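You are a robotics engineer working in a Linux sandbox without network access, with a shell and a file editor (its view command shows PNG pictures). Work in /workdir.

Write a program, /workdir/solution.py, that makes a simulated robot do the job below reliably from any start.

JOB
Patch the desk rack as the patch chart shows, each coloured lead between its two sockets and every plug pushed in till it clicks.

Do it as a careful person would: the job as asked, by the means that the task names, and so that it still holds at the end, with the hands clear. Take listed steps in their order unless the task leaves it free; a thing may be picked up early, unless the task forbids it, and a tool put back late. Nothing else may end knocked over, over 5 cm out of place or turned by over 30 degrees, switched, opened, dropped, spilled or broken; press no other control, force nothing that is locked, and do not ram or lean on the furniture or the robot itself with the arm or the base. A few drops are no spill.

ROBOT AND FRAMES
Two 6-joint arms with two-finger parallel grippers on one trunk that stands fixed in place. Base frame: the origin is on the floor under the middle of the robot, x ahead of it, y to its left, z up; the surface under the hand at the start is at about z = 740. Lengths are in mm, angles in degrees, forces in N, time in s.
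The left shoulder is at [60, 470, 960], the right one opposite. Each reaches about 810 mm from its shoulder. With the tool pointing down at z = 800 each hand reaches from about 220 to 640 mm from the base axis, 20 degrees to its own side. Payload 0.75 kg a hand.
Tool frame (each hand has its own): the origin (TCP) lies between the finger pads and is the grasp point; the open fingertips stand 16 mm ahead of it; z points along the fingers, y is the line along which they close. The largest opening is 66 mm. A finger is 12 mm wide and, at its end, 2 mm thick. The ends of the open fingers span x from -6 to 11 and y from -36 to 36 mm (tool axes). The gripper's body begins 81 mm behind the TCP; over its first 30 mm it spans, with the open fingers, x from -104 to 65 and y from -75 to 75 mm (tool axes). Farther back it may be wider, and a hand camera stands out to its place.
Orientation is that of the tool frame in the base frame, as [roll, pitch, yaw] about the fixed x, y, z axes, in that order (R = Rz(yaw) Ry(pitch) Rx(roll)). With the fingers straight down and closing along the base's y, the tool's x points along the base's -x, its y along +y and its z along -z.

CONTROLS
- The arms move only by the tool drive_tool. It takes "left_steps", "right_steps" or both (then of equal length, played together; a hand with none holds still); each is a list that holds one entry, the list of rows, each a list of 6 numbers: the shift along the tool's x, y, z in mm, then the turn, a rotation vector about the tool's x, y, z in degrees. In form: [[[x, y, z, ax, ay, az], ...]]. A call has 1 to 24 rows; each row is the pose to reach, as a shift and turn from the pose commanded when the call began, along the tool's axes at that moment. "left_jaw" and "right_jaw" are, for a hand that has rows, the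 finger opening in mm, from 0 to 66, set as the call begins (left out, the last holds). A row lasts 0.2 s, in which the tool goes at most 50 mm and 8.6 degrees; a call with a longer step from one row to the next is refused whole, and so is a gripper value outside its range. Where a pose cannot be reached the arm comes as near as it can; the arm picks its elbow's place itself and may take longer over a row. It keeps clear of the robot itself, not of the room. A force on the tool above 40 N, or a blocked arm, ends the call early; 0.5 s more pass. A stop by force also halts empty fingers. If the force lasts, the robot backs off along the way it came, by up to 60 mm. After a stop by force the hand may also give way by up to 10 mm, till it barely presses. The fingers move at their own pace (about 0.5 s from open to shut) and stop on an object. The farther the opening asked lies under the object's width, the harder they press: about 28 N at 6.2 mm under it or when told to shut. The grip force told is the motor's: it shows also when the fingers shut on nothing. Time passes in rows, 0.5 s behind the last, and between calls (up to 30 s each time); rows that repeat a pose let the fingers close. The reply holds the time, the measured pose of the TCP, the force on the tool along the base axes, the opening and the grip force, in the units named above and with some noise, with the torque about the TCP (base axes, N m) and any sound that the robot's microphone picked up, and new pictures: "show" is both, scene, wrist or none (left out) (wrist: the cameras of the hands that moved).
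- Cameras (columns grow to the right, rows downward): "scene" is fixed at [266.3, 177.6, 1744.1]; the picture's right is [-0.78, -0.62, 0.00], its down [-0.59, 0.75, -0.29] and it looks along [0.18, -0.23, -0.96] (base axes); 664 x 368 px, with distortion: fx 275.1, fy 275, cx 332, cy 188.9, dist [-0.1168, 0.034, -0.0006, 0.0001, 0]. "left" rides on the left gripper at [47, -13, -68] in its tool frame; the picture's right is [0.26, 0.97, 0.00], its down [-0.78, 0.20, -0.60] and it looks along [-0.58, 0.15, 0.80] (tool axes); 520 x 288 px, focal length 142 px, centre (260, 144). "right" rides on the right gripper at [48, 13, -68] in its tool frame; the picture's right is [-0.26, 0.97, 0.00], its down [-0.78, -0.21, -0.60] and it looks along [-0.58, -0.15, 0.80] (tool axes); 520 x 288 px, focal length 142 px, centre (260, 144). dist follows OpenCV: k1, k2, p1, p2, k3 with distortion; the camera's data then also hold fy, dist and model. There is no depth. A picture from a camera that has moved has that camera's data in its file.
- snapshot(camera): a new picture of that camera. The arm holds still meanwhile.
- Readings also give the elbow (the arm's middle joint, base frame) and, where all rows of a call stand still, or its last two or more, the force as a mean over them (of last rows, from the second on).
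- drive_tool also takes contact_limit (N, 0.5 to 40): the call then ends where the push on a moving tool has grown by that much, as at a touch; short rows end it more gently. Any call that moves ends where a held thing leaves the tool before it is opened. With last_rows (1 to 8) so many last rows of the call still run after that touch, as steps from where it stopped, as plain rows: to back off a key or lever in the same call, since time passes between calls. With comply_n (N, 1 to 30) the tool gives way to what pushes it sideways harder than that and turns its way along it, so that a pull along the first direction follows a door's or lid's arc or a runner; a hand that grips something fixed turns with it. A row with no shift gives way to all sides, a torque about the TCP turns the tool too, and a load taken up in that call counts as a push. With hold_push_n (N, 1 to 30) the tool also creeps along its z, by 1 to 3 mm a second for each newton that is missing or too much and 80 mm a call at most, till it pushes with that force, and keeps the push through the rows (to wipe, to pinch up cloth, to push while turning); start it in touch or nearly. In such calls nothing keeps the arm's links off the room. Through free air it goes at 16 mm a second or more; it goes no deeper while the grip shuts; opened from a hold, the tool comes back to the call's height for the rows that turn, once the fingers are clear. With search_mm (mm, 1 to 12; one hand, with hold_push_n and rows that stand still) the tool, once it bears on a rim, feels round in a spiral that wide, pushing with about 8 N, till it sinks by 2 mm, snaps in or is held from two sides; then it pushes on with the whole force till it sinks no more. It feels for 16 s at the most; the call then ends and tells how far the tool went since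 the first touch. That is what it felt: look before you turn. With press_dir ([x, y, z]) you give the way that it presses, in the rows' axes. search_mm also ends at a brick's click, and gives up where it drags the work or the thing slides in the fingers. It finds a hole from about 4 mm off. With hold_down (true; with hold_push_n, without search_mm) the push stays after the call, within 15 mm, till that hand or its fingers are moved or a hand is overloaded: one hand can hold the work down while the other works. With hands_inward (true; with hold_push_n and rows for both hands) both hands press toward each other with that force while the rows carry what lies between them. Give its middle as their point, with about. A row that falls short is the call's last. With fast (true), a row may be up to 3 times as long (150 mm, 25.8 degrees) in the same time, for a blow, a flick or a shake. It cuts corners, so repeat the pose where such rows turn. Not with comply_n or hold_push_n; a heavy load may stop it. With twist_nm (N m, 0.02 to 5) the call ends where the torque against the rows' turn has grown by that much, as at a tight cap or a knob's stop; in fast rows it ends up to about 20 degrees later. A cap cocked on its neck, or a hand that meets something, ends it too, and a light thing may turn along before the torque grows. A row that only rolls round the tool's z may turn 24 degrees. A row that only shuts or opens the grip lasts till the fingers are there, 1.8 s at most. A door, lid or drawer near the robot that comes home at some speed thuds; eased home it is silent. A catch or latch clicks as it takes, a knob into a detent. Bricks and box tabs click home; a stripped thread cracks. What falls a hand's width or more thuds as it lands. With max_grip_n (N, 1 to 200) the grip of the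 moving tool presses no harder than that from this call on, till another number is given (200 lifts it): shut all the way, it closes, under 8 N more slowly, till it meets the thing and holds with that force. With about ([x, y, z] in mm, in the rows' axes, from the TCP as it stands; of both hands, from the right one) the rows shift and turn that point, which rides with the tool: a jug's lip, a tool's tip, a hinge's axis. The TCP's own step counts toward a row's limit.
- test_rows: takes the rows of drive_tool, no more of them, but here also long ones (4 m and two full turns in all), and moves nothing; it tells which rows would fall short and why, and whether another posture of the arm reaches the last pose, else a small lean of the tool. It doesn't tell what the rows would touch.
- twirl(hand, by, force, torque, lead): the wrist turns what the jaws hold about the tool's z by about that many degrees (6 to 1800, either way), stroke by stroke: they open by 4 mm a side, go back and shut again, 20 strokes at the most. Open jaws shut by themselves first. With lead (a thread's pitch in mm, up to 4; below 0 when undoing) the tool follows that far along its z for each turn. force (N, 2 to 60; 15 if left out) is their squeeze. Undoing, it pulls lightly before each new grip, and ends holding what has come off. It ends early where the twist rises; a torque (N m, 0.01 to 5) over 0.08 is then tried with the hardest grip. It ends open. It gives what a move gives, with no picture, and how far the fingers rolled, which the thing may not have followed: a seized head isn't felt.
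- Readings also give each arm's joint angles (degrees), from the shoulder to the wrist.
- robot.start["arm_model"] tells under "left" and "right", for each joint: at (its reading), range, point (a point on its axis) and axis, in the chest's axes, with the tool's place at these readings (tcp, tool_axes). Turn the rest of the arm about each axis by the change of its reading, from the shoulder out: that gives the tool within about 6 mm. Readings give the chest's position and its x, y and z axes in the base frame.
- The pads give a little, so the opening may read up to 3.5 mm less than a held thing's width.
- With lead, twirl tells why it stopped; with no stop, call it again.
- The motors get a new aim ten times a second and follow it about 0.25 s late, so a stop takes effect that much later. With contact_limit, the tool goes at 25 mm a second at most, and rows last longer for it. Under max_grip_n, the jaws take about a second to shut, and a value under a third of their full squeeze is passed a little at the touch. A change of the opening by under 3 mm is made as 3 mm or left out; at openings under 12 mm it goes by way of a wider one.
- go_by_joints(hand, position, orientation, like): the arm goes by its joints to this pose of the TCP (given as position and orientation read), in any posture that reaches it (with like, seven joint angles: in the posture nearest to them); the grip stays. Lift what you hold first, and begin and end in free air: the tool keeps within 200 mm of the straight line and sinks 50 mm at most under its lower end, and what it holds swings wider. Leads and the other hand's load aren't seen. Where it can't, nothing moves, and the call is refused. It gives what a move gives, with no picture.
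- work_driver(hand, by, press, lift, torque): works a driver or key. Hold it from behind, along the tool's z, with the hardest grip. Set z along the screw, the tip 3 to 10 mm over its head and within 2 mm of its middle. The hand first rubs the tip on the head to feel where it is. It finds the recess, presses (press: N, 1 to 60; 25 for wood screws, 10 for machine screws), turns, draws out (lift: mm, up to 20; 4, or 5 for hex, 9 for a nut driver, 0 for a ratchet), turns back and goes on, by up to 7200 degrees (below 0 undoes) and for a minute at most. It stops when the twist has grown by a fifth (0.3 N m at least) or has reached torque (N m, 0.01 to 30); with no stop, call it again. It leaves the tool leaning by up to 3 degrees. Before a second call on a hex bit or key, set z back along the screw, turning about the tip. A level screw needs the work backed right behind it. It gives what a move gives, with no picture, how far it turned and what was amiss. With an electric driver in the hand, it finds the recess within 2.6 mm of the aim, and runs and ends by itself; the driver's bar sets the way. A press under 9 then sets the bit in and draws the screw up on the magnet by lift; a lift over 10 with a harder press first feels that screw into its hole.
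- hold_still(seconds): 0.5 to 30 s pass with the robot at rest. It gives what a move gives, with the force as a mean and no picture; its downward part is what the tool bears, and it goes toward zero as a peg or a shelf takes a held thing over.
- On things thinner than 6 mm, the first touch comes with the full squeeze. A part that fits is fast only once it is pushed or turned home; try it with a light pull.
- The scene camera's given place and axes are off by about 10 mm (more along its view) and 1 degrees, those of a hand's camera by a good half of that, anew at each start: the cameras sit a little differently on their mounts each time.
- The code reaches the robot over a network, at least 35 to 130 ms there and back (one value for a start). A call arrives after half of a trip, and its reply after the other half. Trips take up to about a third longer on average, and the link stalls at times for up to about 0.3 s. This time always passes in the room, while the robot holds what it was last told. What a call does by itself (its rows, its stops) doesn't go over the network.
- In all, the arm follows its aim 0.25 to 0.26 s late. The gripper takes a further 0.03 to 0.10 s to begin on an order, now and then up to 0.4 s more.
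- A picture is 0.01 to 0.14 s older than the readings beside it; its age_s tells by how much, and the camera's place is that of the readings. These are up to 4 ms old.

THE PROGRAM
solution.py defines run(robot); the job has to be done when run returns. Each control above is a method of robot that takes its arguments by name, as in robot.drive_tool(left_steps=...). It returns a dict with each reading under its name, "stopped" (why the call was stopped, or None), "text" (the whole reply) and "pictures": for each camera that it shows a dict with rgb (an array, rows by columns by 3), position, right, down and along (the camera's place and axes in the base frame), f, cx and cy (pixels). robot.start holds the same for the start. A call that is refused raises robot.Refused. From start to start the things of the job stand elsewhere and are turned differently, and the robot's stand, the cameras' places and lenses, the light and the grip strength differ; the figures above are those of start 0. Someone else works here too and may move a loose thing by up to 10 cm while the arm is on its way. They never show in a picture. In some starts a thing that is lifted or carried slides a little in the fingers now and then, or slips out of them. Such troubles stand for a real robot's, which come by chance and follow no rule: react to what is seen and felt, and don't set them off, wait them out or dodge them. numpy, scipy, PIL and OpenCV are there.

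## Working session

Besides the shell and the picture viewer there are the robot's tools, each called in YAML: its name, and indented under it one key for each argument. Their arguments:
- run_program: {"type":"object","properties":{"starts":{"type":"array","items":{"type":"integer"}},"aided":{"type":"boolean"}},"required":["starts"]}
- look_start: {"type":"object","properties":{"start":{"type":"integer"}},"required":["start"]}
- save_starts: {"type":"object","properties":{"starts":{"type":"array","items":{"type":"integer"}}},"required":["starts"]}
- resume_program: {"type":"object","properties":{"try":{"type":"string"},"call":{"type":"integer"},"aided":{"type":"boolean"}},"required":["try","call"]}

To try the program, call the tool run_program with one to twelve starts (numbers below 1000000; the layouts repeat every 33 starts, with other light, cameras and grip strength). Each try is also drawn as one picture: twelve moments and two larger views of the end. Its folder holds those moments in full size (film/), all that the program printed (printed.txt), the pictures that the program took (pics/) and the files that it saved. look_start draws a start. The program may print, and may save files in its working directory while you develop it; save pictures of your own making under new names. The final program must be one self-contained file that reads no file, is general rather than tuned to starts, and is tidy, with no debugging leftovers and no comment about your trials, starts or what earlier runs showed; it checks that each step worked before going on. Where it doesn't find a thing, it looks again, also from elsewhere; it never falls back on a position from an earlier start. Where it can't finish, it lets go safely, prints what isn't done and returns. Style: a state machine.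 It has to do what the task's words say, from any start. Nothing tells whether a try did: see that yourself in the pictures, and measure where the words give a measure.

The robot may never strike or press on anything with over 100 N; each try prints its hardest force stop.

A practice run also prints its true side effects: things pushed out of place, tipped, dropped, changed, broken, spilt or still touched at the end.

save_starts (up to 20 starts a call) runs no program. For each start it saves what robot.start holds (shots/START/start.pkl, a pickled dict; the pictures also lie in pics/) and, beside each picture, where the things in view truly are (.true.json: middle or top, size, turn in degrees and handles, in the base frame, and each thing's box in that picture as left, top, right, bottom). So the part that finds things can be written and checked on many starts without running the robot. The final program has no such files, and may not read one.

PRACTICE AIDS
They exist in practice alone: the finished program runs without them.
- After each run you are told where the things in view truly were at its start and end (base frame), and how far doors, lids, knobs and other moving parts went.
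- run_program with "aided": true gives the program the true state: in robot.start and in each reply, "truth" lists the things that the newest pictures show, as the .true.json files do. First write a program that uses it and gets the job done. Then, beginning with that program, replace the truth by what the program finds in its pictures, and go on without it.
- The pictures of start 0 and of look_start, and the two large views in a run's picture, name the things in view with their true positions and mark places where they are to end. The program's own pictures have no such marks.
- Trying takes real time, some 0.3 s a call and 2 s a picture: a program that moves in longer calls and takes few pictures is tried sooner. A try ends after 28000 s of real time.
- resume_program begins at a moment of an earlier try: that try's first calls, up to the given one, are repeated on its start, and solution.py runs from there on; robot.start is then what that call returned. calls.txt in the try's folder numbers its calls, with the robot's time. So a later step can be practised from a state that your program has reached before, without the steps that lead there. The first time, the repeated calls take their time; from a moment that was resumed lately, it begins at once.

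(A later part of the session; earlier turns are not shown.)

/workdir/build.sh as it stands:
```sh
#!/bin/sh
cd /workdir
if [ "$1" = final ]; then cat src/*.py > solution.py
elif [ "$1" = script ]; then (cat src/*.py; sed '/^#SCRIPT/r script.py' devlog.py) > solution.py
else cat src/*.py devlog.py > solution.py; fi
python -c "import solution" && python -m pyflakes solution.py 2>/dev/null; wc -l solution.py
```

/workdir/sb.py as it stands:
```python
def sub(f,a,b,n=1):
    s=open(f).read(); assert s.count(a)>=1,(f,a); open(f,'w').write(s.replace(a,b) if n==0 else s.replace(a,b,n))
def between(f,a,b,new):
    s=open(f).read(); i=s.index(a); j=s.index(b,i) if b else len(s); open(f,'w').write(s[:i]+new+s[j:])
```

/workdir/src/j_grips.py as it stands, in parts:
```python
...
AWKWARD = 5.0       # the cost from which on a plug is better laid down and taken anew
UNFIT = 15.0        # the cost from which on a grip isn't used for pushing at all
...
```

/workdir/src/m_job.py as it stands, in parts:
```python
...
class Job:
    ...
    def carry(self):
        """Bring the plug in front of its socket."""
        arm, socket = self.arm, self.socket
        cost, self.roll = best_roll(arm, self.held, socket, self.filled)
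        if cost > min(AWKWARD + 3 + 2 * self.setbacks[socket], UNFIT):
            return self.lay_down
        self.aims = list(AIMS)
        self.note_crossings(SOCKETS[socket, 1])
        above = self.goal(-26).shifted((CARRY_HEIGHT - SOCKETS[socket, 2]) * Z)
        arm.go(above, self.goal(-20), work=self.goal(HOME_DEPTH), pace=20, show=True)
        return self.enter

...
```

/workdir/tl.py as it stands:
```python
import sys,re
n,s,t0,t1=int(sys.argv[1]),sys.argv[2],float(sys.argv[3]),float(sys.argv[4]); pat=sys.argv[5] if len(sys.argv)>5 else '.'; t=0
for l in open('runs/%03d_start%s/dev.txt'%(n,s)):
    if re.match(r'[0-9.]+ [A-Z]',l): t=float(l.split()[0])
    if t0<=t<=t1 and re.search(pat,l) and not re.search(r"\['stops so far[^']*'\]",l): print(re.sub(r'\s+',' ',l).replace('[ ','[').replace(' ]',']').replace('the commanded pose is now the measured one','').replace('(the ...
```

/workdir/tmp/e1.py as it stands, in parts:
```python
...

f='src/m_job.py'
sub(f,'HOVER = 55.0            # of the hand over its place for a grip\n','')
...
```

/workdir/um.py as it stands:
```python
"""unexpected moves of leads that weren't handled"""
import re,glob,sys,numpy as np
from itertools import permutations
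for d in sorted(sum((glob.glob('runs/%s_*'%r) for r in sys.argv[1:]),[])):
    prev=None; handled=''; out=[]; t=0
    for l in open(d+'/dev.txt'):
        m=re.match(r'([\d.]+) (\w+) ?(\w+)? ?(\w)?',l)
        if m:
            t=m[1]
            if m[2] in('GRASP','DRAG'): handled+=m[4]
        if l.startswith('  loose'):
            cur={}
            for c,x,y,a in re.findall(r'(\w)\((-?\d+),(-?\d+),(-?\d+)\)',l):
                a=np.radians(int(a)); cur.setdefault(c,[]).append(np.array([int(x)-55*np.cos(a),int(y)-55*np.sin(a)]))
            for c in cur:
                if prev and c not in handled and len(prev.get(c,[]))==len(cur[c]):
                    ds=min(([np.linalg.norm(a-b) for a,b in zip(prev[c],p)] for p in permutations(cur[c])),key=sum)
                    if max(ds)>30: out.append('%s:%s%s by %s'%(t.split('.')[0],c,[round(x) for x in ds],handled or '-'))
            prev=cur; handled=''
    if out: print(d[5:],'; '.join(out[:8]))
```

run_program:
  starts: [25,44,58,46,47,48,52,55,60,61,37,41]
  aided: true

```text
start 25: the program ran to its end; ended at 1048 s after 376 calls; force stops 0; side effects: none; picture: runs/022_start25/film.png
truly, at the start (base frame, mm): red patch lead middle [340.0, 244.0, 745.0]; red patch plug middle [466.0, 210.0, 748.0], turned -115.0 degrees; red patch plug middle [437.0, 170.0, 747.0], turned -114.0 degrees; yellow patch lead middle [341.0, 267.0, 745.0]; yellow patch plug middle [441.0, 345.0, 747.0], turned -64.0 degrees; yellow patch plug middle [462.0, 299.0, 747.0], turned -63.0 degrees; blue patch lead middle [355.0, -176.0, 748.0]; blue patch plug middle [468.0, -116.0, 748.0], turned -74.0 degrees; blue patch plug middle [482.0, -172.0, 747.0], turned -75.0 degrees; white patch lead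 middle [315.0, 68.0, 744.0]; white patch plug middle [438.0, 94.0, 747.0], turned -90.0 degrees; white patch plug middle [438.0, 42.0, 747.0], turned -90.0 degrees; green patch lead middle [376.0, -186.0, 744.0]; green patch plug middle [492.0, -237.0, 747.0], turned -126.0 degrees; green patch plug middle [462.0, -279.0, 747.0], turned -125.0 degrees
truly, at the end (base frame, mm): red patch lead middle [414.0, 317.0, 762.0]; red patch plug middle [537.0, 350.0, 774.0], turned -90.0 degrees; red patch plug middle [537.0, 284.0, 774.0], turned -90.0 degrees; yellow patch lead middle [414.0, 180.0, 760.0]; yellow patch plug middle [537.0, 216.0, 774.0], turned -90.0 degrees; yellow patch plug middle [537.0, 140.0, 773.0], turned -90.0 degrees; blue patch lead middle [425.0, -26.0, 765.0]; blue patch plug middle [537.0, 89.0, 774.0], turned -87.0 degrees; blue patch plug middle [537.0, -135.0, 774.0], turned -91.0 degrees; white patch lead middle [428.0, -79.0, 763.0]; white patch plug middle [536.0, 39.0, 774.0], turned -88.0 degrees; white patch plug middle [537.0, -203.0, 774.0], turned -91.0 degrees; green patch lead middle [433.0, -140.0, 767.0]; green patch plug middle [537.0, -11.0, 774.0], turned -88.0 degrees; green patch plug middle [537.0, -269.0, 774.0], turned -92.0 degrees
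All leads are patched.

start 44: the program ran to its end; ended at 926 s after 366 calls; force stops 0; side effects: none; picture: runs/022_start44/film.png
truly, at the start (base frame, mm): red patch lead middle [328.0, 109.0, 744.0]; red patch plug middle [454.0, 113.0, 747.0], turned -100.0 degrees; red patch plug middle [445.0, 61.0, 747.0], turned -100.0 degrees; yellow patch lead middle [363.0, 359.0, 744.0]; yellow patch plug middle [487.0, 337.0, 747.0], turned -112.0 degrees; yellow patch plug middle [468.0, 288.0, 747.0], turned -112.0 degrees; blue patch lead middle [350.0, -260.0, 750.0]; blue patch plug middle [321.0, -131.0, 747.0], turned -1.0 degrees; blue patch plug middle [442.0, -151.0, 748.0], turned -30.0 degrees; white patch lead middle [333.0, -8.0, 744.0]; white patch plug middle [459.0, -5.0, 747.0], turned -100.0 degrees; white patch plug middle [450.0, -56.0, 747.0], turned -100.0 degrees; green patch lead middle [342.0, -246.0, 744.0]; green patch plug middle [471.0, -229.0, 747.0], turned -94.0 degrees; green patch plug middle [459.0, -281.0, 747.0], turned -92.0 degrees
truly, at the end (base frame, mm): red patch lead middle [422.0, 267.0, 763.0]; red patch plug middle [537.0, 234.0, 774.0], turned -91.0 degrees; red patch plug middle [537.0, 300.0, 774.0], turned -90.0 degrees; yellow patch lead middle [425.0, 118.0, 762.0]; yellow patch plug middle [537.0, 90.0, 774.0], turned -90.0 degrees; yellow patch plug middle [537.0, 166.0, 774.0], turned -89.0 degrees; blue patch lead middle [426.0, -74.0, 762.0]; blue patch plug middle [537.0, 39.0, 774.0], turned -88.0 degrees; blue patch plug middle [537.0, -185.0, 774.0], turned -92.0 degrees; white patch lead middle [429.0, -130.0, 762.0]; white patch plug middle [537.0, -11.0, 774.0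], turned -88.0 degrees; white patch plug middle [537.0, -254.0, 774.0], turned -91.0 degrees; green patch lead middle [432.0, -190.0, 764.0]; green patch plug middle [537.0, -61.0, 774.0], turned -88.0 degrees; green patch plug middle [537.0, -319.0, 774.0], turned -92.0 degrees
All leads are patched.

start 58: the program ran to its end; ended at 1034 s after 359 calls; force stops 0; side effects: none; picture: runs/022_start58/film.png
truly, at the start (base frame, mm): red patch lead middle [340.0, 244.0, 745.0]; red patch plug middle [466.0, 210.0, 748.0], turned -115.0 degrees; red patch plug middle [437.0, 170.0, 747.0], turned -114.0 degrees; yellow patch lead middle [341.0, 267.0, 745.0]; yellow patch plug middle [441.0, 345.0, 747.0], turned -64.0 degrees; yellow patch plug middle [462.0, 299.0, 747.0], turned -63.0 degrees; blue patch lead middle [355.0, -176.0, 748.0]; blue patch plug middle [468.0, -116.0, 748.0], turned -74.0 degrees; blue patch plug middle [482.0, -172.0, 747.0], turned -75.0 degrees; white patch lead middle [315.0, 68.0, 744.0]; white patch plug middle [438.0, 94.0, 747.0], turned -90.0 degrees; white patch plug middle [438.0, 42.0, 747.0], turned -90.0 degrees; green patch lead middle [376.0, -186.0, 744.0]; green patch plug middle [492.0, -237.0, 747.0], turned -126.0 degrees; green patch plug middle [462.0, -279.0, 747.0], turned -125.0 degrees
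truly, at the end (base frame, mm): red patch lead middle [414.0, 317.0, 762.0]; red patch plug middle [537.0, 350.0, 774.0], turned -90.0 degrees; red patch plug middle [537.0, 284.0, 774.0], turned -90.0 degrees; yellow patch lead middle [414.0, 180.0, 762.0]; yellow patch plug middle [537.0, 216.0, 774.0], turned -90.0 degrees; yellow patch plug middle [537.0, 140.0, 774.0], turned -90.0 degrees; blue patch lead middle [425.0, -24.0, 765.0]; blue patch plug middle [537.0, 89.0, 774.0], turned -88.0 degrees; blue patch plug middle [537.0, -135.0, 774.0], turned -92.0 degrees; white patch lead middle [429.0, -79.0, 764.0]; white patch plug middle [537.0, 39.0, 774.0], turned -88.0 degrees; white patch plug middle [537.0, -204.0, 774.0], turned -91.0 degrees; green patch lead middle [433.0, -140.0, 767.0]; green patch plug middle [537.0, -11.0, 774.0], turned -88.0 degrees; green patch plug middle [537.0, -269.0, 774.0], turned -92.0 degrees
All leads are patched.

start 46: the program ran to its end; ended at 1020 s after 356 calls; force stops 0; side effects: none; picture: runs/022_start46/film.png
truly, at the start (base frame, mm): red patch lead middle [296.0, 143.0, 744.0]; red patch plug middle [422.0, 159.0, 747.0], turned -94.0 degrees; red patch plug middle [418.0, 108.0, 747.0], turned -94.0 degrees; yellow patch lead middle [326.0, 323.0, 744.0]; yellow patch plug middle [452.0, 326.0, 747.0], turned -100.0 degrees; yellow patch plug middle [443.0, 275.0, 747.0], turned -100.0 degrees; blue patch lead middle [307.0, -138.0, 746.0]; blue patch plug middle [432.0, -113.0, 747.0], turned -91.0 degrees; blue patch plug middle [429.0, -167.0, 747.0], turned -91.0 degrees; white patch lead middle [359.0, 17.0, 744.0]; white patch plug middle [477.0, 61.0, 747.0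], turned -82.0 degrees; white patch plug middle [485.0, 9.0, 747.0], turned -82.0 degrees; green patch lead middle [313.0, -234.0, 745.0]; green patch plug middle [437.0, -254.0, 747.0], turned -110.0 degrees; green patch plug middle [420.0, -302.0, 747.0], turned -110.0 degrees
truly, at the end (base frame, mm): red patch lead middle [413.0, 266.0, 761.0]; red patch plug middle [536.0, 300.0, 774.0], turned -90.0 degrees; red patch plug middle [537.0, 234.0, 774.0], turned -90.0 degrees; yellow patch lead middle [424.0, 122.0, 763.0]; yellow patch plug middle [537.0, 91.0, 774.0], turned -91.0 degrees; yellow patch plug middle [537.0, 166.0, 774.0], turned -90.0 degrees; blue patch lead middle [425.0, -77.0, 764.0]; blue patch plug middle [537.0, 39.0, 774.0], turned -88.0 degrees; blue patch plug middle [537.0, -185.0, 774.0], turned -92.0 degrees; white patch lead middle [428.0, -128.0, 764.0]; white patch plug middle [537.0, -11.0, 774.0], turned -88.0 degrees; white patch plug middle [537.0, -253.0, 774.0], turned -92.0 degrees; green patch lead middle [433.0, -190.0, 767.0]; green patch plug middle [537.0, -61.0, 774.0], turned -89.0 degrees; green patch plug middle [536.0, -319.0, 774.0], turned -92.0 degrees
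All leads are patched.

start 47: the program ran to its end; ended at 858 s after 350 calls; force stops 0; side effects: none; picture: runs/022_start47/film.png
truly, at the start (base frame, mm): red patch lead middle [334.0, 165.0, 744.0]; red patch plug middle [460.0, 153.0, 747.0], turned -107.0 degrees; red patch plug middle [445.0, 103.0, 747.0], turned -107.0 degrees; yellow patch lead middle [326.0, 340.0, 744.0]; yellow patch plug middle [452.0, 324.0, 747.0], turned -109.0 degrees; yellow patch plug middle [435.0, 275.0, 747.0], turned -109.0 degrees; blue patch lead middle [320.0, -91.0, 745.0]; blue patch plug middle [447.0, -86.0, 747.0], turned -98.0 degrees; blue patch plug middle [439.0, -131.0, 747.0], turned -98.0 degrees; white patch lead middle [333.0, 3.0, 744.0]; white patch plug middle [458.0, 23.0, 747.0], turned -93.0 degrees; white patch plug middle [456.0, -29.0, 747.0], turned -93.0 degrees; green patch lead middle [333.0, -280.0, 744.0]; green patch plug middle [450.0, -233.0, 747.0], turned -80.0 degrees; green patch plug middle [459.0, -284.0, 747.0], turned -80.0 degrees
truly, at the end (base frame, mm): red patch lead middle [413.0, 266.0, 761.0]; red patch plug middle [537.0, 300.0, 774.0], turned -90.0 degrees; red patch plug middle [537.0, 234.0, 774.0], turned -90.0 degrees; yellow patch lead middle [423.0, 126.0, 763.0]; yellow patch plug middle [537.0, 91.0, 774.0], turned -91.0 degrees; yellow patch plug middle [536.0, 166.0, 774.0], turned -89.0 degrees; blue patch lead middle [426.0, -73.0, 762.0]; blue patch plug middle [537.0, 39.0, 774.0], turned -88.0 degrees; blue patch plug middle [537.0, -185.0, 774.0], turned -91.0 degrees; white patch lead middle [429.0, -131.0, 760.0]; white patch plug middle [537.0, -11.0, 774.0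], turned -89.0 degrees; white patch plug middle [537.0, -254.0, 774.0], turned -91.0 degrees; green patch lead middle [433.0, -189.0, 765.0]; green patch plug middle [537.0, -61.0, 774.0], turned -88.0 degrees; green patch plug middle [537.0, -319.0, 774.0], turned -92.0 degrees
All leads are patched.

start 48: the program ran to its end; ended at 1155 s after 424 calls; force stops 0; side effects: none; picture: runs/022_start48/film.png
truly, at the start (base frame, mm): red patch lead middle [263.0, -37.0, 745.0]; red patch plug middle [378.0, 12.0, 747.0], turned -79.0 degrees; red patch plug middle [390.0, -37.0, 747.0], turned -79.0 degrees; yellow patch lead middle [310.0, 138.0, 744.0]; yellow patch plug middle [415.0, 209.0, 747.0], turned -68.0 degrees; yellow patch plug middle [435.0, 161.0, 747.0], turned -68.0 degrees; blue patch lead middle [296.0, -298.0, 744.0]; blue patch plug middle [420.0, -273.0, 747.0], turned -90.0 degrees; blue patch plug middle [420.0, -325.0, 747.0], turned -90.0 degrees; white patch lead middle [265.0, -108.0, 745.0]; white patch plug middle [391.0, -114.0, 747.0], turned -104.0 degrees; white patch plug middle [378.0, -165.0, 747.0], turned -105.0 degrees; green patch lead middle [304.0, -404.0, 744.0]; green patch plug middle [431.0, -399.0, 747.0], turned -100.0 degrees; green patch plug middle [422.0, -451.0, 747.0], turned -100.0 degrees
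truly, at the end (base frame, mm): red patch lead middle [372.0, 173.0, 762.0]; red patch plug middle [487.0, 134.0, 774.0], turned -91.0 degrees; red patch plug middle [487.0, 200.0, 774.0], turned -90.0 degrees; yellow patch lead middle [364.0, 28.0, 761.0]; yellow patch plug middle [487.0, 66.0, 774.0], turned -90.0 degrees; yellow patch plug middle [487.0, -10.0, 774.0], turned -90.0 degrees; blue patch lead middle [381.0, -177.0, 769.0]; blue patch plug middle [487.0, -285.0, 774.0], turned -92.0 degrees; blue patch plug middle [487.0, -61.0, 774.0], turned -88.0 degrees; white patch lead middle [380.0, -231.0, 761.0]; white patch plug middle [487.0, -111.0, 774.0], turned -88.0 degrees; white patch plug middle [487.0, -354.0, 774.0], turned -91.0 degrees; green patch lead middle [382.0, -291.0, 764.0]; green patch plug middle [486.0, -161.0, 774.0], turned -88.0 degrees; green patch plug middle [487.0, -419.0, 774.0], turned -92.0 degrees
All leads are patched.

start 52: the program ran to its end; ended at 1423 s after 488 calls; force stops 0; side effects: none; picture: runs/022_start52/film.png
truly, at the start (base frame, mm): red patch lead middle [368.0, 255.0, 744.0]; red patch plug middle [488.0, 213.0, 747.0], turned -121.0 degrees; red patch plug middle [461.0, 169.0, 747.0], turned -121.0 degrees; yellow patch lead middle [267.0, 344.0, 743.0]; yellow patch plug middle [392.0, 319.0, 747.0], turned -113.0 degrees; yellow patch plug middle [370.0, 273.0, 747.0], turned -112.0 degrees; blue patch lead middle [328.0, -130.0, 748.0]; blue patch plug middle [454.0, -103.0, 747.0], turned 108.0 degrees; blue patch plug middle [432.0, -143.0, 748.0], turned 72.0 degrees; white patch lead middle [353.0, -45.0, 746.0]; white patch plug middle [445.0, 36.0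, 747.0], turned -65.0 degrees; white patch plug middle [484.0, -19.0, 747.0], turned -68.0 degrees; green patch lead middle [301.0, -198.0, 744.0]; green patch plug middle [424.0, -172.0, 747.0], turned -90.0 degrees; green patch plug middle [424.0, -224.0, 747.0], turned -90.0 degrees
truly, at the end (base frame, mm): red patch lead middle [414.0, 316.0, 760.0]; red patch plug middle [537.0, 350.0, 774.0], turned -90.0 degrees; red patch plug middle [537.0, 284.0, 774.0], turned -90.0 degrees; yellow patch lead middle [424.0, 168.0, 762.0]; yellow patch plug middle [537.0, 140.0, 774.0], turned -91.0 degrees; yellow patch plug middle [537.0, 216.0, 774.0], turned -89.0 degrees; blue patch lead middle [459.0, -14.0, 776.0]; blue patch plug middle [537.0, 90.0, 774.0], turned 90.0 degrees; blue patch plug middle [537.0, -135.0, 774.0], turned 89.0 degrees; white patch lead middle [429.0, -82.0, 764.0]; white patch plug middle [537.0, 39.0, 774.0], turned -88.0 degrees; white patch plug middle [537.0, -203.0, 774.0], turned -91.0 degrees; green patch lead middle [450.0, -155.0, 790.0]; green patch plug middle [537.0, -10.0, 774.0], turned -89.0 degrees; green patch plug middle [537.0, -270.0, 774.0], turned -91.0 degrees
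All leads are patched.

start 55: the program ran to its end; ended at 1034 s after 384 calls; force stops 0; side effects: none; picture: runs/022_start55/film.png
truly, at the start (base frame, mm): red patch lead middle [322.0, 151.0, 744.0]; red patch plug middle [448.0, 148.0, 747.0], turned -104.0 degrees; red patch plug middle [436.0, 97.0, 747.0], turned -103.0 degrees; yellow patch lead middle [279.0, 310.0, 743.0]; yellow patch plug middle [399.0, 271.0, 747.0], turned -120.0 degrees; yellow patch plug middle [374.0, 226.0, 747.0], turned -120.0 degrees; blue patch lead middle [304.0, -172.0, 745.0]; blue patch plug middle [423.0, -131.0, 747.0], turned -83.0 degrees; blue patch plug middle [431.0, -181.0, 747.0], turned -83.0 degrees; white patch lead middle [320.0, -48.0, 744.0]; white patch plug middle [445.0, -28.0, 747.0], turned -93.0 degrees; white patch plug middle [443.0, -80.0, 747.0], turned -93.0 degrees; green patch lead middle [300.0, -243.0, 745.0]; green patch plug middle [421.0, -280.0, 747.0], turned -119.0 degrees; green patch plug middle [396.0, -326.0, 747.0], turned -119.0 degrees
truly, at the end (base frame, mm): red patch lead middle [413.0, 266.0, 761.0]; red patch plug middle [536.0, 300.0, 774.0], turned -90.0 degrees; red patch plug middle [537.0, 234.0, 774.0], turned -90.0 degrees; yellow patch lead middle [424.0, 119.0, 762.0]; yellow patch plug middle [537.0, 91.0, 774.0], turned -91.0 degrees; yellow patch plug middle [537.0, 165.0, 774.0], turned -89.0 degrees; blue patch lead middle [425.0, -78.0, 764.0]; blue patch plug middle [537.0, 39.0, 774.0], turned -88.0 degrees; blue patch plug middle [537.0, -185.0, 774.0], turned -91.0 degrees; white patch lead middle [429.0, -127.0, 766.0]; white patch plug middle [537.0, -11.0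, 774.0], turned -89.0 degrees; white patch plug middle [537.0, -253.0, 774.0], turned -91.0 degrees; green patch lead middle [438.0, -188.0, 766.0]; green patch plug middle [537.0, -319.0, 774.0], turned -91.0 degrees; green patch plug middle [537.0, -61.0, 774.0], turned -89.0 degrees
All leads are patched.

start 60: the program ran to its end; ended at 1034 s after 368 calls; force stops 0; side effects: none; picture: runs/022_start60/film.png
truly, at the start (base frame, mm): red patch lead middle [330.0, 65.0, 744.0]; red patch plug middle [441.0, 124.0, 747.0], turned -74.0 degrees; red patch plug middle [456.0, 74.0, 747.0], turned -73.0 degrees; yellow patch lead middle [318.0, 259.0, 744.0]; yellow patch plug middle [427.0, 322.0, 747.0], turned -72.0 degrees; yellow patch plug middle [443.0, 273.0, 747.0], turned -72.0 degrees; blue patch lead middle [299.0, -111.0, 745.0]; blue patch plug middle [424.0, -103.0, 747.0], turned -98.0 degrees; blue patch plug middle [420.0, -152.0, 747.0], turned -98.0 degrees; white patch lead middle [318.0, -26.0, 747.0]; white patch plug middle [433.0, 21.0, 747.0], turned -80.0 degrees; white patch plug middle [446.0, -28.0, 747.0], turned -79.0 degrees; green patch lead middle [357.0, -287.0, 744.0]; green patch plug middle [483.0, -296.0, 747.0], turned -106.0 degrees; green patch plug middle [469.0, -346.0, 747.0], turned -106.0 degrees
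truly, at the end (base frame, mm): red patch lead middle [413.0, 267.0, 761.0]; red patch plug middle [537.0, 300.0, 774.0], turned -90.0 degrees; red patch plug middle [537.0, 234.0, 774.0], turned -90.0 degrees; yellow patch lead middle [425.0, 117.0, 762.0]; yellow patch plug middle [537.0, 90.0, 774.0], turned -90.0 degrees; yellow patch plug middle [537.0, 165.0, 774.0], turned -89.0 degrees; blue patch lead middle [425.0, -73.0, 762.0]; blue patch plug middle [537.0, 39.0, 774.0], turned -88.0 degrees; blue patch plug middle [536.0, -185.0, 774.0], turned -92.0 degrees; white patch lead middle [429.0, -130.0, 765.0]; white patch plug middle [537.0, -11.0, 774.0], turned -88.0 degrees; white patch plug middle [537.0, -254.0, 774.0], turned -90.0 degrees; green patch lead middle [433.0, -189.0, 765.0]; green patch plug middle [537.0, -61.0, 774.0], turned -88.0 degrees; green patch plug middle [537.0, -319.0, 774.0], turned -92.0 degrees
All leads are patched.

start 61: the program ran to its end; ended at 1075 s after 413 calls; force stops 0; side effects: none; picture: runs/022_start61/film.png
truly, at the start (base frame, mm): red patch lead middle [311.0, 166.0, 744.0]; red patch plug middle [437.0, 152.0, 747.0], turned -108.0 degrees; red patch plug middle [421.0, 103.0, 747.0], turned -108.0 degrees; yellow patch lead middle [347.0, 296.0, 744.0]; yellow patch plug middle [469.0, 264.0, 747.0], turned -116.0 degrees; yellow patch plug middle [446.0, 218.0, 747.0], turned -116.0 degrees; blue patch lead middle [295.0, -179.0, 745.0]; blue patch plug middle [418.0, -132.0, 747.0], turned -79.0 degrees; blue patch plug middle [417.0, -191.0, 747.0], turned -84.0 degrees; white patch lead middle [325.0, 24.0, 744.0]; white patch plug middle [451.0, 32.0, 747.0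], turned -98.0 degrees; white patch plug middle [444.0, -19.0, 747.0], turned -98.0 degrees; green patch lead middle [308.0, -266.0, 745.0]; green patch plug middle [428.0, -263.0, 747.0], turned -101.0 degrees; green patch plug middle [432.0, -312.0, 747.0], turned -101.0 degrees
truly, at the end (base frame, mm): red patch lead middle [414.0, 267.0, 762.0]; red patch plug middle [537.0, 300.0, 774.0], turned -90.0 degrees; red patch plug middle [537.0, 234.0, 774.0], turned -90.0 degrees; yellow patch lead middle [424.0, 121.0, 763.0]; yellow patch plug middle [537.0, 91.0, 774.0], turned -91.0 degrees; yellow patch plug middle [537.0, 166.0, 774.0], turned -90.0 degrees; blue patch lead middle [425.0, -73.0, 765.0]; blue patch plug middle [537.0, 39.0, 774.0], turned -88.0 degrees; blue patch plug middle [537.0, -185.0, 774.0], turned -91.0 degrees; white patch lead middle [429.0, -129.0, 764.0]; white patch plug middle [536.0, -11.0, 774.0], turned -88.0 degrees; white patch plug middle [537.0, -253.0, 774.0], turned -91.0 degrees; green patch lead middle [434.0, -188.0, 765.0]; green patch plug middle [537.0, -61.0, 774.0], turned -88.0 degrees; green patch plug middle [537.0, -319.0, 774.0], turned -92.0 degrees
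All leads are patched.

start 37: the program ran to its end; ended at 1009 s after 374 calls; force stops 0; side effects: none; picture: runs/022_start37/film.png
truly, at the start (base frame, mm): red patch lead middle [316.0, 148.0, 746.0]; red patch plug middle [438.0, 170.0, 747.0], turned -92.0 degrees; red patch plug middle [441.0, 114.0, 747.0], turned -94.0 degrees; yellow patch lead middle [337.0, 240.0, 745.0]; yellow patch plug middle [450.0, 295.0, 747.0], turned -76.0 degrees; yellow patch plug middle [460.0, 257.0, 747.0], turned -71.0 degrees; blue patch lead middle [324.0, -90.0, 744.0]; blue patch plug middle [449.0, -110.0, 747.0], turned -111.0 degrees; blue patch plug middle [431.0, -158.0, 747.0], turned -111.0 degrees; white patch lead middle [322.0, 24.0, 744.0]; white patch plug middle [442.0, 64.0, 747.0], turned -84.0 degrees; white patch plug middle [448.0, 12.0, 747.0], turned -83.0 degrees; green patch lead middle [264.0, -271.0, 743.0]; green patch plug middle [389.0, -255.0, 747.0], turned -94.0 degrees; green patch plug middle [385.0, -306.0, 747.0], turned -94.0 degrees
truly, at the end (base frame, mm): red patch lead middle [414.0, 269.0, 763.0]; red patch plug middle [537.0, 300.0, 774.0], turned -90.0 degrees; red patch plug middle [537.0, 234.0, 774.0], turned -90.0 degrees; yellow patch lead middle [414.0, 128.0, 760.0]; yellow patch plug middle [537.0, 166.0, 774.0], turned -90.0 degrees; yellow patch plug middle [537.0, 90.0, 774.0], turned -90.0 degrees; blue patch lead middle [426.0, -75.0, 763.0]; blue patch plug middle [537.0, 39.0, 774.0], turned -87.0 degrees; blue patch plug middle [537.0, -185.0, 774.0], turned -92.0 degrees; white patch lead middle [429.0, -130.0, 762.0]; white patch plug middle [537.0, -11.0, 774.0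], turned -89.0 degrees; white patch plug middle [537.0, -253.0, 774.0], turned -91.0 degrees; green patch lead middle [432.0, -189.0, 766.0]; green patch plug middle [537.0, -61.0, 774.0], turned -88.0 degrees; green patch plug middle [536.0, -319.0, 774.0], turned -92.0 degrees
All leads are patched.

start 41: the program ran to its end; ended at 1330 s after 472 calls; force stops 0; side effects: none; picture: runs/022_start41/film.png
truly, at the start (base frame, mm): red patch lead middle [335.0, 197.0, 745.0]; red patch plug middle [459.0, 213.0, 747.0], turned -94.0 degrees; red patch plug middle [458.0, 162.0, 747.0], turned -94.0 degrees; yellow patch lead middle [297.0, 282.0, 746.0]; yellow patch plug middle [412.0, 337.0, 747.0], turned -75.0 degrees; yellow patch plug middle [422.0, 288.0, 747.0], turned -76.0 degrees; blue patch lead middle [359.0, -47.0, 745.0]; blue patch plug middle [484.0, -39.0, 747.0], turned -98.0 degrees; blue patch plug middle [479.0, -86.0, 747.0], turned -96.0 degrees; white patch lead middle [347.0, 48.0, 744.0]; white patch plug middle [464.0, 106.0, 747.0], turned -75.0 degrees; white patch plug middle [468.0, 55.0, 747.0], turned -73.0 degrees; green patch lead middle [318.0, -174.0, 744.0]; green patch plug middle [444.0, -169.0, 747.0], turned -99.0 degrees; green patch plug middle [436.0, -220.0, 747.0], turned -99.0 degrees
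truly, at the end (base frame, mm): red patch lead middle [413.0, 316.0, 762.0]; red patch plug middle [537.0, 350.0, 774.0], turned -90.0 degrees; red patch plug middle [537.0, 284.0, 774.0], turned -90.0 degrees; yellow patch lead middle [423.0, 178.0, 764.0]; yellow patch plug middle [537.0, 140.0, 774.0], turned -91.0 degrees; yellow patch plug middle [537.0, 216.0, 774.0], turned -89.0 degrees; blue patch lead middle [426.0, -24.0, 761.0]; blue patch plug middle [537.0, 89.0, 774.0], turned -88.0 degrees; blue patch plug middle [537.0, -135.0, 774.0], turned -91.0 degrees; white patch lead middle [429.0, -78.0, 762.0]; white patch plug middle [537.0, 39.0, 774.0], turned -88.0 degrees; white patch plug middle [537.0, -203.0, 774.0], turned -92.0 degrees; green patch lead middle [432.0, -139.0, 766.0]; green patch plug middle [537.0, -11.0, 774.0], turned -88.0 degrees; green patch plug middle [537.0, -269.0, 774.0], turned -92.0 degrees
All leads are patched.
```

```bash
cd /workdir; python od.py 022 | cut -c1-330; grep -c STUDY_LEADS runs/022*/dev.txt | grep -v ":1"; python um.py 022
```

```text
start25 t1043 All leads are patched.
     w2~-55 w48>6 b-160>5 y298~359 r196~313 b-123/-47>9 r139~222 y259~122 r220>2 y348/34>3 y104>4 w-66~-105 g-311/-35>11 g-272>7 r319>1 w-103>10
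start37 t1003 All leads are patched.
     y263~144 w20~-55 w67>6 b-142>9 b-97>5 y298~255 r181>1 y255~189 r137/-56>2 w-66~-105 g-294>11 g-207/35>7 y156>4 y181>3 w-105>10
start41 t1324 All leads are patched.
     w11~-55 y294~359 r182~301 y357~416 y251~366 r300>1 r143/-49>2 w62>6 y365>3 y345/51!slip@686 y344/50>4 b-83>5 g-257~-281 g-212~-231 b-105/-37>9 g-280>11 w-58~-105 g-231!in@1083~-231 g-229>7 w-102!slip@1229 w-104>10
start44 t920 All leads are patched.
     y351~416 y304~366 r125>2 r91/-48>1 w8>6 b-154/60>9 b-94/74!in@470~-94 b-103>5 g-271>11 w-70~-105 g-221>7 w-105>10 y367>3 y347/50>4
start46 t1015 All leads are patched.
     w18~-55 g-239~-123 w67>6 b-156>9 b-94>5 g-282!slip@473 g-282/-33>11 w-65>10 D:g-156/44 g-214/46[shed@658]>7 y339~432 y294~366 r168>1 r142/-58>2 y365>3 y347/52>4
start47 t852 All leads are patched.
     w34>6 b-72>5 b-104/-44>9 y339~416 y291~366 r167>1 r137/-53>2 w-56~-105 g-276>11 g-218>7 w-101>10 y365>3 y346/51>4
start48 t1148 All leads are patched.
     w-51~-111 r64~-20 w15~-54 r114~45 y266!in@450~265 y265~122 y290>3 r44>2 r60/-50>1 y102>4 b-162>9 b-233>5 w-52>6 g-286~-255 g-338>11 g-245>7 w-111>10
start52 t1417 All leads are patched.
     b-148~-121 b-127~9 b-163>9 b-73/100~-73 b-82/79~-82 b-90/83~-90 b-105/42!slip@474 b-68/76~-68 b-80/82~-80 b-93/43>5 y284!slip@695 y283~416 y239/-48~366 r181>1 r144/-48>2 w-57/36~-122 g-265!slip@981 g-302>11 g-204/38>7 D:w-1 w-35[shed@1147]>6 D:w-104/-33 w-111/-50[shed@1246]>10 y367>3 y347/50>4
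start55 t1029 All leads are patched.
     g-310~-370 b-184~-288 g-367~-428 g-240~-341 b-287>9 b-93>5 y288~416 y249/-50~366 r162>1 r132/-55>2 w-17>6 w-91>10 g-340>11 g-428>7 y368>3 y345/49>4
start58 t1028 All leads are patched.
     w2~-55 w47>6 b-159~-159 b-159>5 b-123/-47>9 y299~365 r191>1 r145/-49~222 y262~122 r213>2 y354/35>3 y104>4 w-63~-105 g-310/-35>11 g-273>7 w-106>10
start60 t1029 All leads are patched.
     b-140~-199 y329~415 y292~366 r130>1 r134/-54>2 w-25~-122 w24>6 b-190>9 b-77>5 g-283~-255 g-334>11 g-249>7 w-119>10 y365>3 y348/49>4
start61 t1069 All leads are patched.
     y281~416 y236~366 r168>1 r135/-59>2 w-7~-55 w37>6 b-124>5 y365!slip@494 y366>3 y348/51>4 g-259/-58>11 w-65~-105 D:g-214/-36 g-196!in@811~-196 g-197~-231 b-57/-77>9 g-230>7 w-104>10
022_start61 470:g[48, 49] by b; 674:b[58] by g; 751:b[117] by g; 830:b[123] by g
```

View /workdir/runs/022_start52/film.png

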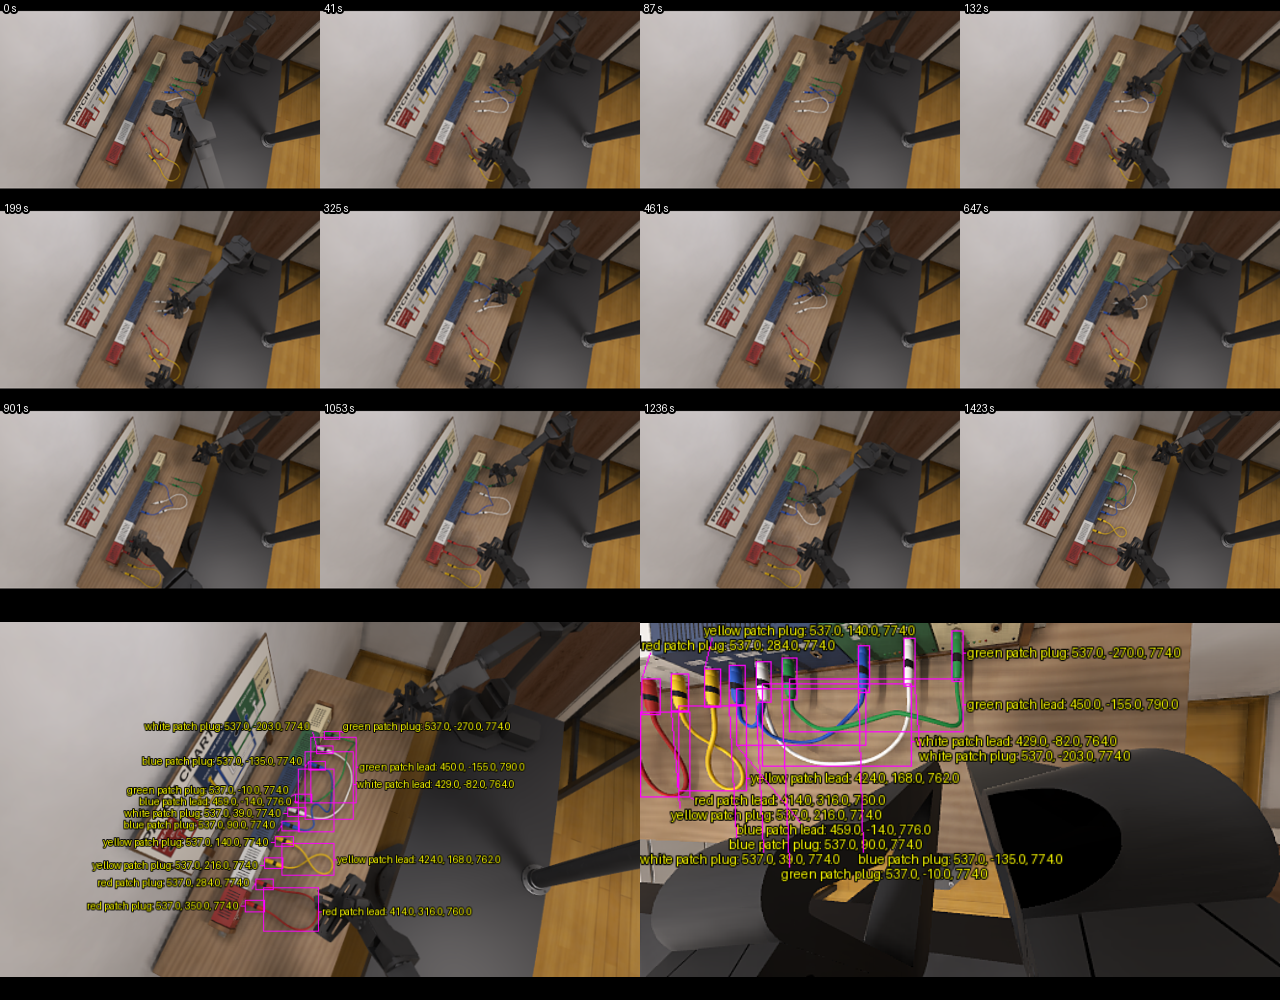

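```bash
cd /workdir && python tl.py 022 52 245 640 'loose|plan|GRASP|free_spot|FAIL|LAY|CARRY|PUT' | cut -c1-190
```

```text
245.6 CARRY 
 loose [45, 46] r(-34,152,-32) r(-61,108,-30) y(-128,263,-25) y(-149,216,-27) b(-166,-27,99) w(-31,-37,40) w(-78,13,42) g(-91,-213,-1) g(-91,-263,1) 
 plan [] 43.8 b-81>5 y286~416 y241~366 r181>1 r136>2 w-72~-105 w-24>6 g-264>11 g-213>7 w-72>10 y241>3 y286>4 
297.1 GRASP right blue->5 cost 2.13 obs 0.00 behind 66 spot None at [-171.35 -18.96] yaw 100 
308.6 CARRY 
308.6 LAY_DOWN 
 free_spot -73.08287335119716 (array([-77.43, -52.22, 6.8]), 22) 
 loose [51, 52] r(-34,153,-31) r(-60,108,-31) y(-127,264,-23) y(-150,217,-27) b(-120,-30,82) w(-30,-39,37) w(-84,21,45) g(-92,-264,1) g(-90,-213,1) 
 plan [] 44.1 b-84>5 y285~416 y242~366 r181>1 r136>2 w-71~-105 w-18>6 g-213>7 g-264>11 w-71>10 y242>3 y285>4 
352.7 GRASP right blue->5 cost 1.59 obs 0.00 behind 42 spot None at [-121.48 -28.3] yaw 79 
366.3 CARRY 
366.3 LAY_DOWN 
 free_spot -82.35732614147585 (array([-101.13, -65. , 7.47]), 18) 
 loose [57, 58] r(-34,152,-32) r(-60,109,-31) y(-127,263,-24) y(-149,218,-26) b(-135,-38,84) w(-30,-38,38) w(-88,26,48) g(-91,-264,0) g(-89,-207,7) 
 plan [] 43.4 b-93>5 y285~416 y242~366 r181>1 r137>2 w-72~-105 w-15>6 g-264>11 g-214>7 w-72>10 y242>3 y285>4 
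408.2 GRASP right blue->5 cost 2.13 obs 0.00 behind 42 spot None at [-135.58 -35.55] yaw 83 
419.9 CARRY 
419.9 LAY_DOWN 
 free_spot -89.81800144929004 (array([-35.09, -85.34, 6.8]), 15) 
 loose [63, 64] r(-60,109,-31) r(-33,153,-30) y(-128,263,-24) y(-149,217,-27) b(-45,-66,50) w(-37,-19,36) w(-85,24,42) g(-91,-213,-1) g(-92,-265,0) 
 plan [] 41.2 b-108>5 y285~416 y242~366 r181>1 r136>2 w-51~-122 w-13>6 g-213>7 g-266>11 w-51>10 y242>3 y285>4 
461.3 GRASP right blue->5 cost 1.54 obs 0.00 behind 72 spot None at [-41.71 -67.94] yaw 42 
474.5 CARRY 
 FAIL carry ended early: stopped in row 7 (right hand): the held thing left the tool;  
 loose [69, 70] r(-34,152,-32) r(-60,108,-31) y(-127,265,-22) y(-150,218,-27) b(-112,-16,77) w(-37,-25,37) w(-87,25,43) g(-92,-212,-0) g(-91,-264,0) 
 plan [] 43.7 b-70>5 y285~416 y243~366 r181>1 r136>2 w-58~-122 w-13>6 g-264>11 g-212>7 w-58>10 y243>3 y285>4 
508.1 GRASP right blue->5 cost 1.81 obs 0.00 behind 42 spot None at [-111.73 -14.73] yaw 76 
521.1 CARRY 
521.1 LAY_DOWN 
 free_spot -67.99576605481306 (array([-103.14, -45.25, 7.11]), 24) 
 loose [75, 76] r(-33,152,-32) r(-61,108,-31) y(-127,264,-23) y(-150,217,-28) b(-135,-27,83) w(-36,-27,37) w(-87,29,43) g(-92,-265,-1) g(-91,-212,-0) 
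 plan [] 43.6 b-82>5 y285~416 y243~366 r181>1 r137>2 w-60~-105 w-8>6 g-264>11 g-212>7 w-60>10 y243>3 y285>4 
563.9 GRASP right blue->5 cost 3.19 obs 0.89 behind 72 spot None at [-135.09 -25.73] yaw 82 
577.4 CARRY 
577.4 LAY_DOWN 
 free_spot -80.1348429124433 (array([-36.44, -59.12, 8.23]), 34) 
 loose [81, 82] r(-60,109,-31) r(-33,154,-30) y(-127,264,-23) y(-150,216,-28) b(-42,-54,50) w(-87,28,42) w(-37,-24,36) g(-92,-213,-2) g(-91,-265,-1) 
 plan [] 41.4 b-96>5 y285~416 y243~366 r181>1 r137>2 w-56~-122 w-9>6 g-264>11 g-212>7 w-56>10 y243>3 y285>4 
616.8 GRASP right blue->5 cost 1.50 obs 0.00 behind 72 spot None at [-39.77 -55.37] yaw 43 
629.8 CARRY 
```

```bash
cd /workdir && python - <<'E'
from sb import *
sub('src/m_job.py',"min(AWKWARD + 3 + 2 * self.setbacks[socket], UNFIT)","min(AWKWARD + 3 + 4 * self.setbacks[socket], UNFIT)")
E
./build.sh
```

```text
2476 solution.py
```

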